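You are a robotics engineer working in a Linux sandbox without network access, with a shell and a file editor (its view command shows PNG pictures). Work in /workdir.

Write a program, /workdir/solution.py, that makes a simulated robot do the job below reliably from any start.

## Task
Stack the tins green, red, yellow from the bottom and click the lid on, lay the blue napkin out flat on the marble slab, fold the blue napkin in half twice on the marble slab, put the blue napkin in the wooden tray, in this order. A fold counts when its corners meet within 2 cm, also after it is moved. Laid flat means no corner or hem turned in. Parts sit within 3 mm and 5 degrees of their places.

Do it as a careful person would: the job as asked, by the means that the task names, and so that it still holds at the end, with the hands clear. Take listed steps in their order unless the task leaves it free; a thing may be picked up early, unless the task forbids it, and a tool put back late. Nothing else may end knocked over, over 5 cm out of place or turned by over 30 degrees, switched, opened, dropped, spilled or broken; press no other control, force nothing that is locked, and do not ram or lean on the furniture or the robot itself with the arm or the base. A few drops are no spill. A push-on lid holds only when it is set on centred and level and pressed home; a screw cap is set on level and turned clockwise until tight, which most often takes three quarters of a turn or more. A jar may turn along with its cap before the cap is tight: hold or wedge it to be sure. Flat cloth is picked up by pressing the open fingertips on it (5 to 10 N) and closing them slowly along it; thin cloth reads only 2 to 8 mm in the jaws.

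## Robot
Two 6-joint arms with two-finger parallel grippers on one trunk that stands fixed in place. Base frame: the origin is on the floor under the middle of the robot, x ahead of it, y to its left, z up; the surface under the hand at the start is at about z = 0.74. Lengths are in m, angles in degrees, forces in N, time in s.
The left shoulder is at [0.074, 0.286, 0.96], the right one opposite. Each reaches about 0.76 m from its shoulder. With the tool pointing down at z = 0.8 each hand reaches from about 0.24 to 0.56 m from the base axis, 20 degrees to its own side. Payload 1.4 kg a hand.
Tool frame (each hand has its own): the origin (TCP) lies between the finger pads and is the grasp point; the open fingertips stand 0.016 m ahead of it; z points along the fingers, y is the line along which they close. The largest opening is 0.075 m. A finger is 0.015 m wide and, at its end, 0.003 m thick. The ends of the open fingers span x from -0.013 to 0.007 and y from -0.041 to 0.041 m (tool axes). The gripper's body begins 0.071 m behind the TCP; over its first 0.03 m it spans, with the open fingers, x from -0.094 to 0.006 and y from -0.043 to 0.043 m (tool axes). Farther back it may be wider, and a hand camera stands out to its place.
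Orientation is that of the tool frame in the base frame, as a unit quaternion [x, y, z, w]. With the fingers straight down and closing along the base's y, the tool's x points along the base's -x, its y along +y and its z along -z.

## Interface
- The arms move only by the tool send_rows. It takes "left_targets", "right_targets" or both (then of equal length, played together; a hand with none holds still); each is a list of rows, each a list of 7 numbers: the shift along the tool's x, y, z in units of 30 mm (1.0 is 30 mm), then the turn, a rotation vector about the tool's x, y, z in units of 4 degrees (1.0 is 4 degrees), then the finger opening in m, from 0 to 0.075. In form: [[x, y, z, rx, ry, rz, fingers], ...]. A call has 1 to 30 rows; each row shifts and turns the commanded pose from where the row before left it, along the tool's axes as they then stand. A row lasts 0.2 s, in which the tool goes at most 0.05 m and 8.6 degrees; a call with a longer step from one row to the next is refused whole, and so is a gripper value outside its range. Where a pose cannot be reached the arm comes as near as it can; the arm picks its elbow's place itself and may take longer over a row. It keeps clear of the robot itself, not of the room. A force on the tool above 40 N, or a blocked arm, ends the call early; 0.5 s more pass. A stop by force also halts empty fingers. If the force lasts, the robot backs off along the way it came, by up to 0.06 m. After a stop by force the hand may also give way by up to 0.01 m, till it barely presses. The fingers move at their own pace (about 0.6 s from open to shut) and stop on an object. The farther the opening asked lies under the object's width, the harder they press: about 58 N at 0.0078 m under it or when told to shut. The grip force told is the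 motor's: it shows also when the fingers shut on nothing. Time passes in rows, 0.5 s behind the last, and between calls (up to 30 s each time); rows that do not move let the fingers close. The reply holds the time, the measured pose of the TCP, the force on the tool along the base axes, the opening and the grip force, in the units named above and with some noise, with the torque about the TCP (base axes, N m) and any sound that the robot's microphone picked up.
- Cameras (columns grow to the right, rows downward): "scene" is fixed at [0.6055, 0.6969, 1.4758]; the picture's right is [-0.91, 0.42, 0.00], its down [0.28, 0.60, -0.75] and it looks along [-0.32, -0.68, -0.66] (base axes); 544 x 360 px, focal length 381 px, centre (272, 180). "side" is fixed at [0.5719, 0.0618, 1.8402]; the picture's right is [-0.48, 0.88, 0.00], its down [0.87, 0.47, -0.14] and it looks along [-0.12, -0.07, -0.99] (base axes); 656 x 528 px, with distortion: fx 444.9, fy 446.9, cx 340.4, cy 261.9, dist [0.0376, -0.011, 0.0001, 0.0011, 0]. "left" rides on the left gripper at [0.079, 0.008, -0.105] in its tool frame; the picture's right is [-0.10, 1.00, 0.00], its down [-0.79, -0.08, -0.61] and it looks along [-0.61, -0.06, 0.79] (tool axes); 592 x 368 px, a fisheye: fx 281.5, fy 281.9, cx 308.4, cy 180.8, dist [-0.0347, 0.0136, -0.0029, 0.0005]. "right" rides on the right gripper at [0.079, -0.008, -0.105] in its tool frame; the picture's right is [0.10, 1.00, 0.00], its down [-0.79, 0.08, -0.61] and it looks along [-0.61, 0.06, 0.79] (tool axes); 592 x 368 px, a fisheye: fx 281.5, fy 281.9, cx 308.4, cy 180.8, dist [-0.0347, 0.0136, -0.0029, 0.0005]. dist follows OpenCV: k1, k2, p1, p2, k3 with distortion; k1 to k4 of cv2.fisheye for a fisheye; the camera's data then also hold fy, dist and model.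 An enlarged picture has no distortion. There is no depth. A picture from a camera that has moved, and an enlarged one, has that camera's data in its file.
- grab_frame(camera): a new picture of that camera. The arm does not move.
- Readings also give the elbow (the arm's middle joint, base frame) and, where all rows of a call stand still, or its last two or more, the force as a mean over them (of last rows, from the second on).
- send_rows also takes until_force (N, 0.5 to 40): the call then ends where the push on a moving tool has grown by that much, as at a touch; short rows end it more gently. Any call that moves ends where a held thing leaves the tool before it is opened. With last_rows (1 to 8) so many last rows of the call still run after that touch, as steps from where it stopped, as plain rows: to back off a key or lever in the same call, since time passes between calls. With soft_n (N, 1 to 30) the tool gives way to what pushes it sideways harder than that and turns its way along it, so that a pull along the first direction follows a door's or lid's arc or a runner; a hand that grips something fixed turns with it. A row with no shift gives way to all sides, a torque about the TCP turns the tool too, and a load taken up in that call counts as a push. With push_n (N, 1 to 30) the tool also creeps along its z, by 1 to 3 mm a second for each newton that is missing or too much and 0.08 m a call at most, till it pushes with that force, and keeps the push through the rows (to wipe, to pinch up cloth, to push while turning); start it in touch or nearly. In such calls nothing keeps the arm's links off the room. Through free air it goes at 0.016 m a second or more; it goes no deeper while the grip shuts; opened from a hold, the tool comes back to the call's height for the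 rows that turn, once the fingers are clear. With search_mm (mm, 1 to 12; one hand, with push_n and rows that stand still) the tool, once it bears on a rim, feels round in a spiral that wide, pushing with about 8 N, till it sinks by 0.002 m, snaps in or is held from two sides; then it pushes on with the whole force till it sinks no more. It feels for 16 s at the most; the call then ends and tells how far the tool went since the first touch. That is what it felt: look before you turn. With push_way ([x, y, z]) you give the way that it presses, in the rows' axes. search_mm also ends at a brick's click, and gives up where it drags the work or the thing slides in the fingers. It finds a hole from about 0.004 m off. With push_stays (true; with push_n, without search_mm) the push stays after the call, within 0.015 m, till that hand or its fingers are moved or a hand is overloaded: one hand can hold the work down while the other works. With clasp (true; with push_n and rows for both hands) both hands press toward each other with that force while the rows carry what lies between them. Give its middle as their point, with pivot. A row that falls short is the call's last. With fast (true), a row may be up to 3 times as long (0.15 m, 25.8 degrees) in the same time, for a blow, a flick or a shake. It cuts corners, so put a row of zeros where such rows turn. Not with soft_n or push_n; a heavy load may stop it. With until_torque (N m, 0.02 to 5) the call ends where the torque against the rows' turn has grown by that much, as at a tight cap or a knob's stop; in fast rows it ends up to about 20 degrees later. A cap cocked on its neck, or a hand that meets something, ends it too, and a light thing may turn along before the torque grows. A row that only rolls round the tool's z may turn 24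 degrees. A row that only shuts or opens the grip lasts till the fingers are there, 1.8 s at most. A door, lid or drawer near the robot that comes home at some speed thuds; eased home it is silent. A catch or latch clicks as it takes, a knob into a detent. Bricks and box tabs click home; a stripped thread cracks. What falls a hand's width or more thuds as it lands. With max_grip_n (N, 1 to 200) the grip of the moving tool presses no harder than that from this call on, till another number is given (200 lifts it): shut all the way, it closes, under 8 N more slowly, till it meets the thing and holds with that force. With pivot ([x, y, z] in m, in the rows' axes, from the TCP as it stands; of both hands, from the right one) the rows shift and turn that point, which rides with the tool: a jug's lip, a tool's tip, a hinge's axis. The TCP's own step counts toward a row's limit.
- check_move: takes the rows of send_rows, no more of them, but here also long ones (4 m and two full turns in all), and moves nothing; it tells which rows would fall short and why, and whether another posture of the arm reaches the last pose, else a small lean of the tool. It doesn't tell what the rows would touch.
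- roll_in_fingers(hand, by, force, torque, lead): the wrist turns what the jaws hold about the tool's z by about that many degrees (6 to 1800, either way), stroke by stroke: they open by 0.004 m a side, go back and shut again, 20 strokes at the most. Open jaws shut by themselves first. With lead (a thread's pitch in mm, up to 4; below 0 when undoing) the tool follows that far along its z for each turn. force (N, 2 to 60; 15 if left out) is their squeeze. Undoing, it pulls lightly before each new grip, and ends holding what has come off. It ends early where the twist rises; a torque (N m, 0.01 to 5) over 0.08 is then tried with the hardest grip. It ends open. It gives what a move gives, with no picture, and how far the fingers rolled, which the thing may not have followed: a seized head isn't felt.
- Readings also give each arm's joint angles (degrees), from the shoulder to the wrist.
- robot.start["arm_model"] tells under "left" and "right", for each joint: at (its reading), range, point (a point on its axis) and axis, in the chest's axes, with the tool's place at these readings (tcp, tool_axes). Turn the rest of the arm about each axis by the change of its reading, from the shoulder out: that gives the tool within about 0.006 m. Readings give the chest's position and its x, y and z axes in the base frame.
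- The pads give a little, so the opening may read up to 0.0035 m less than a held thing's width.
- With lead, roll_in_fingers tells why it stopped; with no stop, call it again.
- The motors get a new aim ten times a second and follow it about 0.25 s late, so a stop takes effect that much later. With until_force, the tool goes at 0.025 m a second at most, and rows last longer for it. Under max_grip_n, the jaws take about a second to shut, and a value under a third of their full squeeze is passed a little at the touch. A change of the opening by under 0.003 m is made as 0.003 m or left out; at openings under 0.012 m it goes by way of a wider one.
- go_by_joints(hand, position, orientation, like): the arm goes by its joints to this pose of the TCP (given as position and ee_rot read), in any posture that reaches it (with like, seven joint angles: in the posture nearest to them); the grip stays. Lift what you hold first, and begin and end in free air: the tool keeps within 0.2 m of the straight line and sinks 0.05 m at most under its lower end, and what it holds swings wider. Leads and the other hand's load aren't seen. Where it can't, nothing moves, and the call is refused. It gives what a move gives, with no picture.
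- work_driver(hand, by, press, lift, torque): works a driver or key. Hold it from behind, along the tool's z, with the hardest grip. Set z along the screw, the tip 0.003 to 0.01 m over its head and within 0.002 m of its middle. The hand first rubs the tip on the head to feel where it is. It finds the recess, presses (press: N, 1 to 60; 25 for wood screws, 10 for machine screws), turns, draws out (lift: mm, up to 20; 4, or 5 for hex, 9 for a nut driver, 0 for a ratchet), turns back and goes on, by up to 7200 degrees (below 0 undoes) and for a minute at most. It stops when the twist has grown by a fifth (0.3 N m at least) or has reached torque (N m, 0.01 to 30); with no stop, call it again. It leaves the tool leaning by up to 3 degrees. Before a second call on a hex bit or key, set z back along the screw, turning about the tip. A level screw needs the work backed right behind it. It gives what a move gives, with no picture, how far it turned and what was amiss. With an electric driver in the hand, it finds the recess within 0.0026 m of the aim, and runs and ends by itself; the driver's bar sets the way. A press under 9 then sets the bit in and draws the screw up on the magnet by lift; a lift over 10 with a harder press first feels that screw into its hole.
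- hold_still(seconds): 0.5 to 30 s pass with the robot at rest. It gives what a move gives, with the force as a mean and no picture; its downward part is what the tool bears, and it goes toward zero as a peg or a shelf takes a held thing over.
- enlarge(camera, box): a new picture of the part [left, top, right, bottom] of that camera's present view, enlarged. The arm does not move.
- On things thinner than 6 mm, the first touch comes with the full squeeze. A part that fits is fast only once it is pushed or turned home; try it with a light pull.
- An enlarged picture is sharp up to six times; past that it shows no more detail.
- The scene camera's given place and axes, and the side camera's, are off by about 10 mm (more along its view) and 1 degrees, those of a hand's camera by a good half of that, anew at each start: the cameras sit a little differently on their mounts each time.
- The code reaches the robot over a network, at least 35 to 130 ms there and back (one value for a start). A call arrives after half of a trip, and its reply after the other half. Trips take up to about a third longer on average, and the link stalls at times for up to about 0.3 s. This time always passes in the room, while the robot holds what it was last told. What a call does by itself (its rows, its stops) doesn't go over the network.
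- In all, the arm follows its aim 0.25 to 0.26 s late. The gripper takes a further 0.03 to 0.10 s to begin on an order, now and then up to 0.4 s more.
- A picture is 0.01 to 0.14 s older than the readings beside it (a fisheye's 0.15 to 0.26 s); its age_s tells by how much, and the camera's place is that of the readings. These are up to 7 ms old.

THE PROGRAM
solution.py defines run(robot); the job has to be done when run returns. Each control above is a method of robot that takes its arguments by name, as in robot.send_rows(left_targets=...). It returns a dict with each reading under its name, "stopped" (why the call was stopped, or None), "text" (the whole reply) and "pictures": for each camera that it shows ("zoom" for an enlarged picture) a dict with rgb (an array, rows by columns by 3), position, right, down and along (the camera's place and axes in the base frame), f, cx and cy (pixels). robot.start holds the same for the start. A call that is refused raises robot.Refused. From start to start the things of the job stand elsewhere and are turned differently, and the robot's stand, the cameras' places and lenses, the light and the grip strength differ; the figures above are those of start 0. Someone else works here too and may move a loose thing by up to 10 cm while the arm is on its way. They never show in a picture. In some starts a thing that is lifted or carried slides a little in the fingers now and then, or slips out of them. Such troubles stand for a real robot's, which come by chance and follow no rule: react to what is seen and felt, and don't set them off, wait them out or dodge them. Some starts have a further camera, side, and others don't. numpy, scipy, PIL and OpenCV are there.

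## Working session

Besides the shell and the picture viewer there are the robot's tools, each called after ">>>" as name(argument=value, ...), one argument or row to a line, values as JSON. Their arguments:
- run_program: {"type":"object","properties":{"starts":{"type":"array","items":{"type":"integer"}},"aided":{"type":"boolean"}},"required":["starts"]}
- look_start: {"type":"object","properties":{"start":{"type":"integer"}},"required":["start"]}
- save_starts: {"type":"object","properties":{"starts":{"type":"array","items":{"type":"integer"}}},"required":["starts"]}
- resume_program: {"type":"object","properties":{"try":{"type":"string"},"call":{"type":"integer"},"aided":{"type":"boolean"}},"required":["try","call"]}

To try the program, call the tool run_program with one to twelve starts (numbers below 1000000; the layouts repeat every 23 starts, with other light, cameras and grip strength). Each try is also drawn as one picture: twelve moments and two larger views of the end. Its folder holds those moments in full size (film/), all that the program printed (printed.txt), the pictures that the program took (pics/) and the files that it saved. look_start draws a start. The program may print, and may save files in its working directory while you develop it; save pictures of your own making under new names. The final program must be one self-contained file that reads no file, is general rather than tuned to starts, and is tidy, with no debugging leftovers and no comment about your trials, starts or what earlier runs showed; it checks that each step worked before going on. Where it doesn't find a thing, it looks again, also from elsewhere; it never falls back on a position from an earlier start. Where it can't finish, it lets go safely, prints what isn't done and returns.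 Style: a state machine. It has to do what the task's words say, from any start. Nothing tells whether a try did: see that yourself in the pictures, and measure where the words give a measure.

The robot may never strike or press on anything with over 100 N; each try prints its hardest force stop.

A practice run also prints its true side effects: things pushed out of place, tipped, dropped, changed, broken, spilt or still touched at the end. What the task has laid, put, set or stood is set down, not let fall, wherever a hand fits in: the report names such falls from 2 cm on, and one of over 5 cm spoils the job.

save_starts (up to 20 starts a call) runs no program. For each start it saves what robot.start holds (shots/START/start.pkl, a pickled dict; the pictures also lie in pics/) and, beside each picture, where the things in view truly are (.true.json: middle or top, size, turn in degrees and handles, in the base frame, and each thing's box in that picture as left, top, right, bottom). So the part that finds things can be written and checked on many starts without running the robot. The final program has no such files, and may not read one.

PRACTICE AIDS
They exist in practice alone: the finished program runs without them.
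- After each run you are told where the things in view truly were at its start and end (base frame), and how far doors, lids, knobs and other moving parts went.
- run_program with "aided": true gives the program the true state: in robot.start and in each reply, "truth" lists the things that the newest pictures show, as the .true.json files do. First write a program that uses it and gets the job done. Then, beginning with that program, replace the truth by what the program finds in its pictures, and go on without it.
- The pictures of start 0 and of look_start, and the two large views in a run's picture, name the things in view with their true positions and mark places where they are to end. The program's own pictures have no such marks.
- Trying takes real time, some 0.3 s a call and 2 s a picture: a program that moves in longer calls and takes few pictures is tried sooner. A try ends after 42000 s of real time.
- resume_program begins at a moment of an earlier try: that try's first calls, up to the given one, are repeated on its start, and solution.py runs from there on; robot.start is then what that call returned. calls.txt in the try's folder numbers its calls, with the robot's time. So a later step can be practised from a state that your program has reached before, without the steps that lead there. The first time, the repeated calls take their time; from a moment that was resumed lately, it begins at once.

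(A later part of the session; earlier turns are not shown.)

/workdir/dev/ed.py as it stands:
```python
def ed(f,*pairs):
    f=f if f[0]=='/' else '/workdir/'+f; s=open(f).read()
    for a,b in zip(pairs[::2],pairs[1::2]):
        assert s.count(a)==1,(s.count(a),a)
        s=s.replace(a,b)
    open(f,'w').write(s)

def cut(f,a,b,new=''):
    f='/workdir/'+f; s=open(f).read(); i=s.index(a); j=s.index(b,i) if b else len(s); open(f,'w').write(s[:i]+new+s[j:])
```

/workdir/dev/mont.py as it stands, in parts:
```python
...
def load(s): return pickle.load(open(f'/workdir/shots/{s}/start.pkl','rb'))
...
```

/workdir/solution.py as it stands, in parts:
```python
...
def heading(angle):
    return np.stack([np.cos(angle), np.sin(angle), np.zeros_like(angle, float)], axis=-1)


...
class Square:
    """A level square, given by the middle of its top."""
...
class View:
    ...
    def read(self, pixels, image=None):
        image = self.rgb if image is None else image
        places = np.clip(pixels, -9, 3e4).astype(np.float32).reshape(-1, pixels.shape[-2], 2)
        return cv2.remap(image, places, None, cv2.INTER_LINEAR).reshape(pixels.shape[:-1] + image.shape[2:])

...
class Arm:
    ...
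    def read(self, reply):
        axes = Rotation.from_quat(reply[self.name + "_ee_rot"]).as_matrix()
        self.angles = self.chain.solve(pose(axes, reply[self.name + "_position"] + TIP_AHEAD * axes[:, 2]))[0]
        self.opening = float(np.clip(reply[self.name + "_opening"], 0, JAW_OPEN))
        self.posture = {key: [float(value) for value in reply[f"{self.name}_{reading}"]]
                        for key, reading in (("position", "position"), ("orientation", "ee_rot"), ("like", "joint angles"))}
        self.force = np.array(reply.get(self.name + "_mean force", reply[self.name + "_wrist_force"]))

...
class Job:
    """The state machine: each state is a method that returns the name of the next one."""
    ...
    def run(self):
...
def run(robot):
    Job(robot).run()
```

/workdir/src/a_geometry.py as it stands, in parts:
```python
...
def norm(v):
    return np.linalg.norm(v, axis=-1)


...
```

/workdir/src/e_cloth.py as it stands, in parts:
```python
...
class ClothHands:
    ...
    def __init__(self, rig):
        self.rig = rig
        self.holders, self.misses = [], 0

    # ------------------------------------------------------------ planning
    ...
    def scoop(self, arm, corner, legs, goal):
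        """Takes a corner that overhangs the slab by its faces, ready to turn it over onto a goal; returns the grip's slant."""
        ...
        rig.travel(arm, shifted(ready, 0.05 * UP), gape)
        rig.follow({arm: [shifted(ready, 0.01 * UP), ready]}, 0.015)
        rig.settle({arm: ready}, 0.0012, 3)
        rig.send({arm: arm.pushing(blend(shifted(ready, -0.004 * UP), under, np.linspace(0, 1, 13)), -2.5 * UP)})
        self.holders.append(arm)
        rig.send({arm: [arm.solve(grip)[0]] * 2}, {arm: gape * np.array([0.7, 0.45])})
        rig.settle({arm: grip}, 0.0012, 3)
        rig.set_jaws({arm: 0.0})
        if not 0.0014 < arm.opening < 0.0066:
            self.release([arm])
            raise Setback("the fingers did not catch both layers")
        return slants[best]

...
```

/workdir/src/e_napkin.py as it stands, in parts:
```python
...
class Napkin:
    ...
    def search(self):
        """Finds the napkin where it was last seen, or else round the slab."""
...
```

View /workdir/view/v.png

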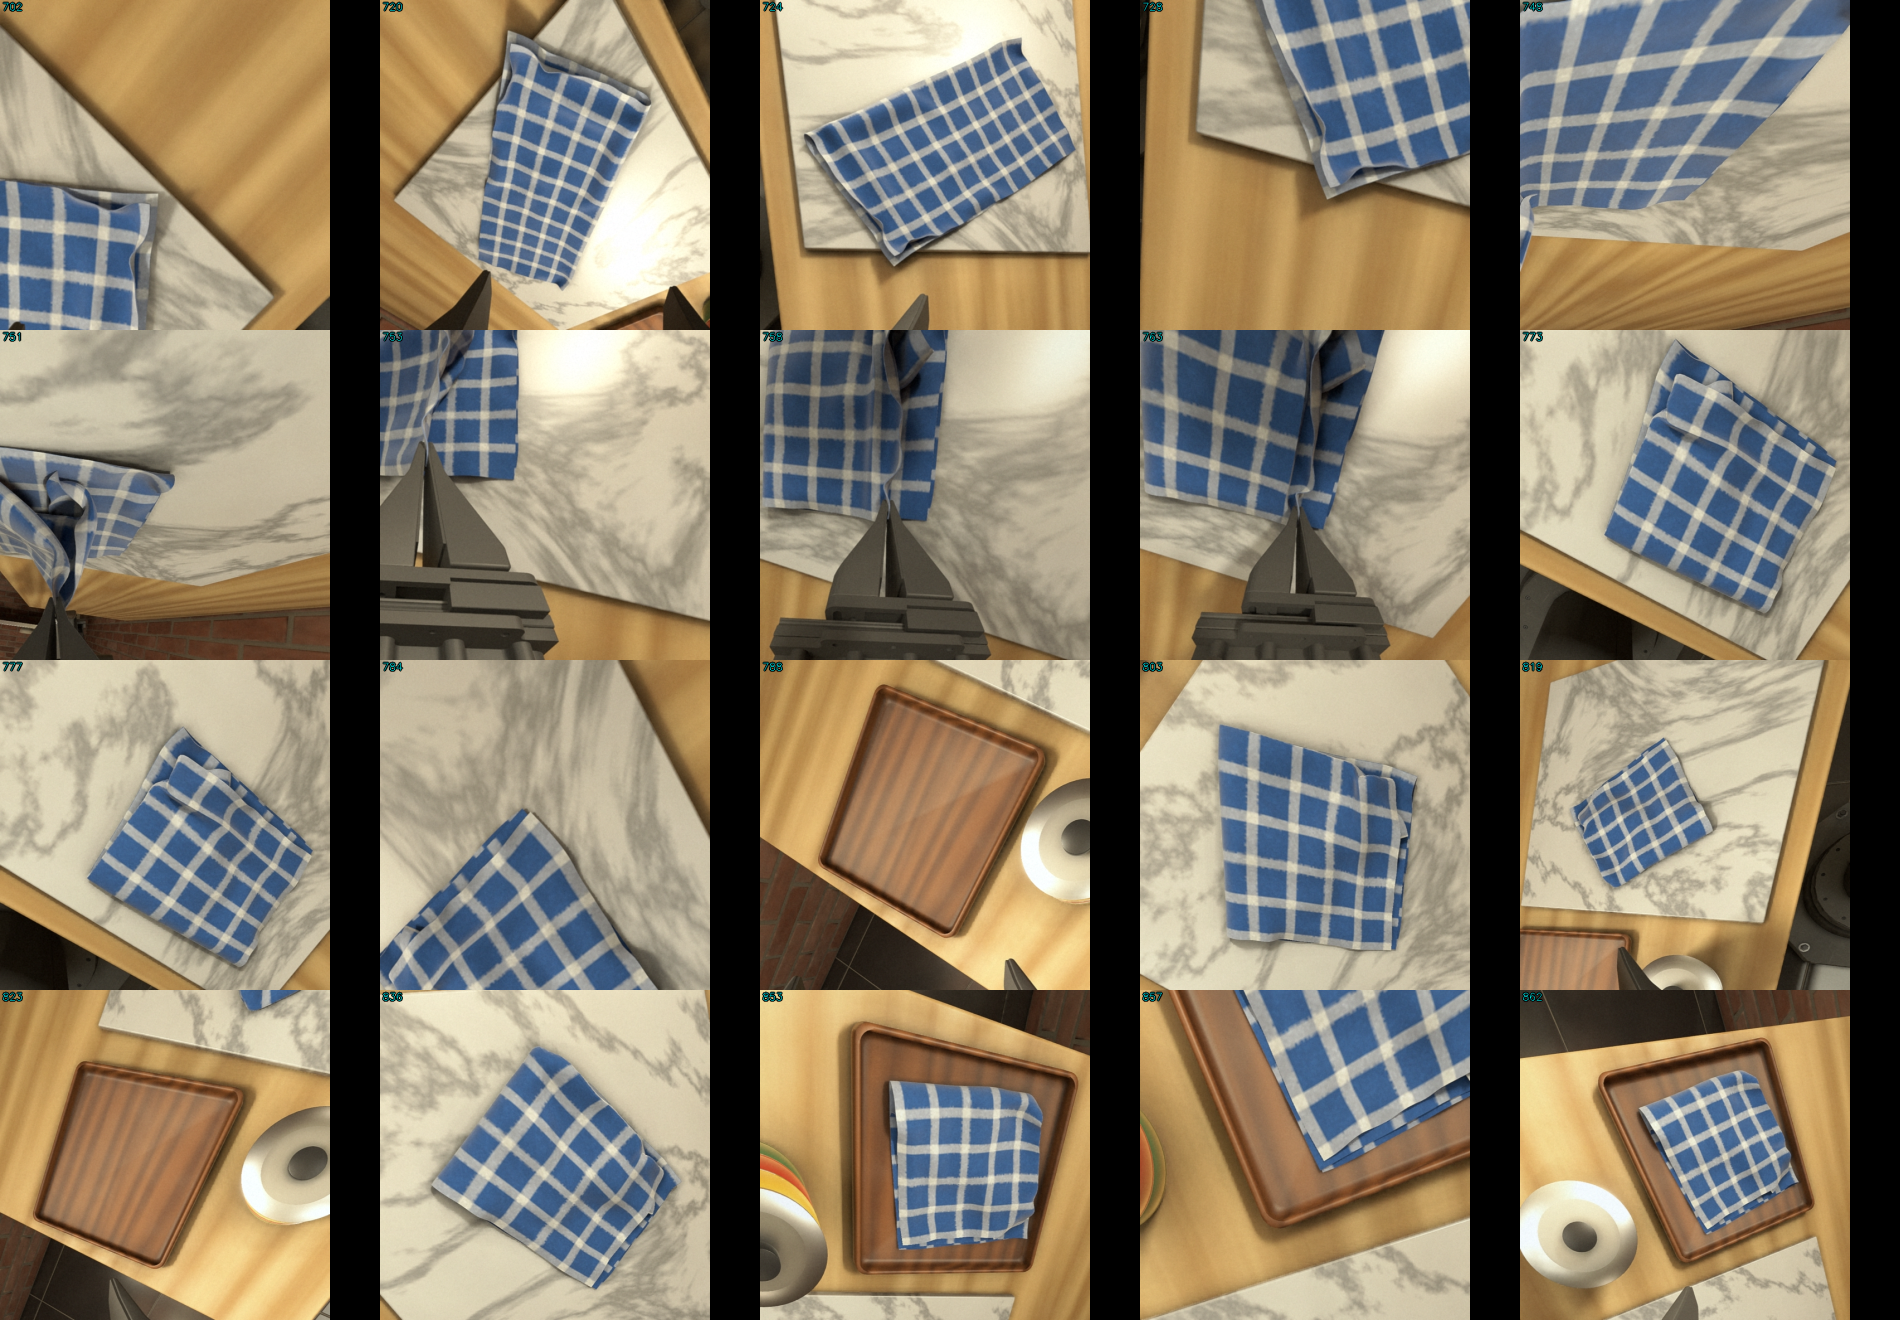

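```bash
cd /workdir; timeout 100 python - <<'E'
import glob,pickle,re,numpy as np
from scipy.spatial.distance import cdist
rows=[]
for f in sorted(glob.glob('runs/2[23][0-9]_*/rec.pkl')):
    sc=[(int(l[1:].split()[0]),float(re.search(r'\]\] ([0-9.]+) \[',l).group(1))) for l in open(f.replace('rec.pkl','log.txt')) if 'NOTE in hand' in l]
    h=open(f,'rb')
    while True:
        try: r=pickle.load(h)
        except Exception: break
        if r['tag']=='laid':
            d=np.sort(np.linalg.norm(r['true']-r['tips']['right'][:3,3],axis=1))*1e3
            s=[o for n,o in sc if n<r['n']]
            if s: rows.append((round(r['jaws']['right']*1e3,1),round(s[-1]*1e3,1),int(d[1]),int(d[3]),f[5:17]))
print(len(rows)); rows.sort()
print('lowest',*rows[:14],sep='\n'); print('loose',*[r for r in rows if r[3]>70],sep='\n'); print(np.percentile([r[0] for r in rows],[5,25,50,75,95]))
E
```

```text
49
lowest
(1.3, 1.6, 23, 187, '236_start194')
(1.4, 1.6, 17, 154, '225_start117')
(1.5, 1.5, 13, 25, '235_start178')
(1.5, 1.5, 17, 200, '226_start149')
(1.6, 1.6, 12, 20, '225_start119')
(1.6, 1.6, 16, 24, '226_start139')
(1.7, 1.7, 12, 31, '226_start147')
(1.7, 1.7, 13, 23, '235_start165')
(1.7, 1.7, 14, 20, '226_start155')
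(1.7, 1.7, 17, 48, '225_start135')
(1.7, 1.7, 19, 25, '235_start180')
(1.7, 1.9, 20, 30, '226_start158')
(1.8, 1.8, 13, 21, '225_start133')
(1.8, 1.8, 16, 21, '225_start119')
loose
(1.3, 1.6, 23, 187, '236_start194')
(1.4, 1.6, 17, 154, '225_start117')
(1.5, 1.5, 17, 200, '226_start149')
[1.5 1.8 1.9 2.  2.1]
```

```bash
cd /workdir/dev; grep -q thin_scoops ../src/e_cloth.py || { cat > /tmp/e.py <<'E'
from ed import ed
ed('src/e_cloth.py',
'''        self.holders, self.misses = [], 0
''','''        self.holders, self.misses, self.thin_scoops = [], 0, 0
''',
'''        if not 0.0014 < arm.opening < 0.0066:
''','''        # Two layers can read nearly as thin as one, so a doubtful grip is accepted only after it has been retaken twice.
        thinnest = 0.00165 if self.thin_scoops < 2 else 0.0014
        self.thin_scoops = 0 if arm.opening > thinnest else self.thin_scoops + 1
        if not thinnest < arm.opening < 0.0066:
''')
E
PYTHONPATH=. python /tmp/e.py; }; cd ..; cat src/*.py > solution.py; mkdir -p bak/final; cp src/*.py bak/final/
diff bak/238/ran238.txt solution.py
python - <<'E'
import dis,builtins,types,re,pickle,numpy as np,solution as S
src=open('solution.py').read()
def walk(c):
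    yield c
    for k in c.co_consts:
        if isinstance(k,types.CodeType): yield from walk(k)
used={i.argval for c in walk(compile(src,'s','exec')) for i in dis.get_instructions(c) if i.opname=='LOAD_GLOBAL'}
print('undefined',[n for n in used if not hasattr(S,n) and not hasattr(builtins,n)],'run defs',src.count('\ndef run('),'leftovers',re.findall(r'truth|open\(|pickle|SPY|DEV',src))
class Robot: start=pickle.load(open('shots/1/start.pkl','rb')); Refused=RuntimeError
job=S.Job(Robot); rig=job.rig; h=job.napkin.hands; rig.slab=S.Square(np.array([0.41,-0.01,0.75]),0.0,S.SLAB_SIDE)
for n in('rest','travel','follow','settle','send','set_jaws'): setattr(rig,n,lambda *a,**k:None)
h.release=lambda arms:h.holders.clear()
for o in(.0016,.0015,.0013,.0016,.0016,.0019,.007):
    rig.right.opening=o
    try: h.scoop(rig.right,np.array([0.36,-0.214,0.75]),np.array([S.heading(.5),S.heading(.5+np.pi/2)]),np.array([0.46,-0.135,0.75])); r='kept'
    except S.Setback as e: r=e
    print(o,r,h.thin_scoops)
E
```

```text
1241c1241
<         self.free_lead = np.zeros(6)
---
>         self.free_lead, self.nudge = np.zeros(6), np.zeros(3)
1481c1481
<             goal, self.rig.sounds = self.seat(name), ""
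---
>             goal, self.rig.sounds = self.seat(name) + self.nudge, ""
1490c1490,1498
<         if name != "lid" and onto_stack and norm(rim[:2, 2]) < 0.04 and rim[2, 3] < goal[2] + 0.004:
---
>         if name != "lid" and onto_stack:
>             self.check_seat(name, rim, goal)
> 
>     def check_seat(self, name, rim, goal):
>         """Counts a level, sunken tin to the stack; one that rides on the rim is next set down farther towards its low side."""
>         height = max(goal[2], self.resting(self.stack[-1], goal)[2] + TIN_PITCH)
>         if norm(rim[:2, 2]) >= 0.04:
>             self.nudge = self.nudge / 2 + 0.0015 * unit(level(rim[:3, 2]))
>         elif rim[2, 3] < height + 0.004:
1491a1500
>             self.nudge = np.zeros(3)
1545c1554
<         self.holders, self.misses = [], 0
---
>         self.holders, self.misses, self.thin_scoops = [], 0, 0
1747c1756,1759
<         if not 0.0014 < arm.opening < 0.0066:
---
>         # Two layers can read nearly as thin as one, so a doubtful grip is accepted only after it has been retaken twice.
>         thinnest = 0.00165 if self.thin_scoops < 2 else 0.0014
>         self.thin_scoops = 0 if arm.opening > thinnest else self.thin_scoops + 1
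>         if not thinnest < arm.opening < 0.0066:
2302c2314
<     MOST_ROBOT_SECONDS, MOST_CLOCK_SECONDS = 15000, 18000
---
>     MOST_ROBOT_SECONDS, MOST_CLOCK_SECONDS = 17000, 36000
undefined [] run defs 1 leftovers []
0.0016 the fingers did not catch both layers 1
0.0015 the fingers did not catch both layers 2
0.0013 the fingers did not catch both layers 3
0.0016 kept 0
0.0016 the fingers did not catch both layers 1
0.0019 kept 0
0.007 the fingers did not catch both layers 0
```

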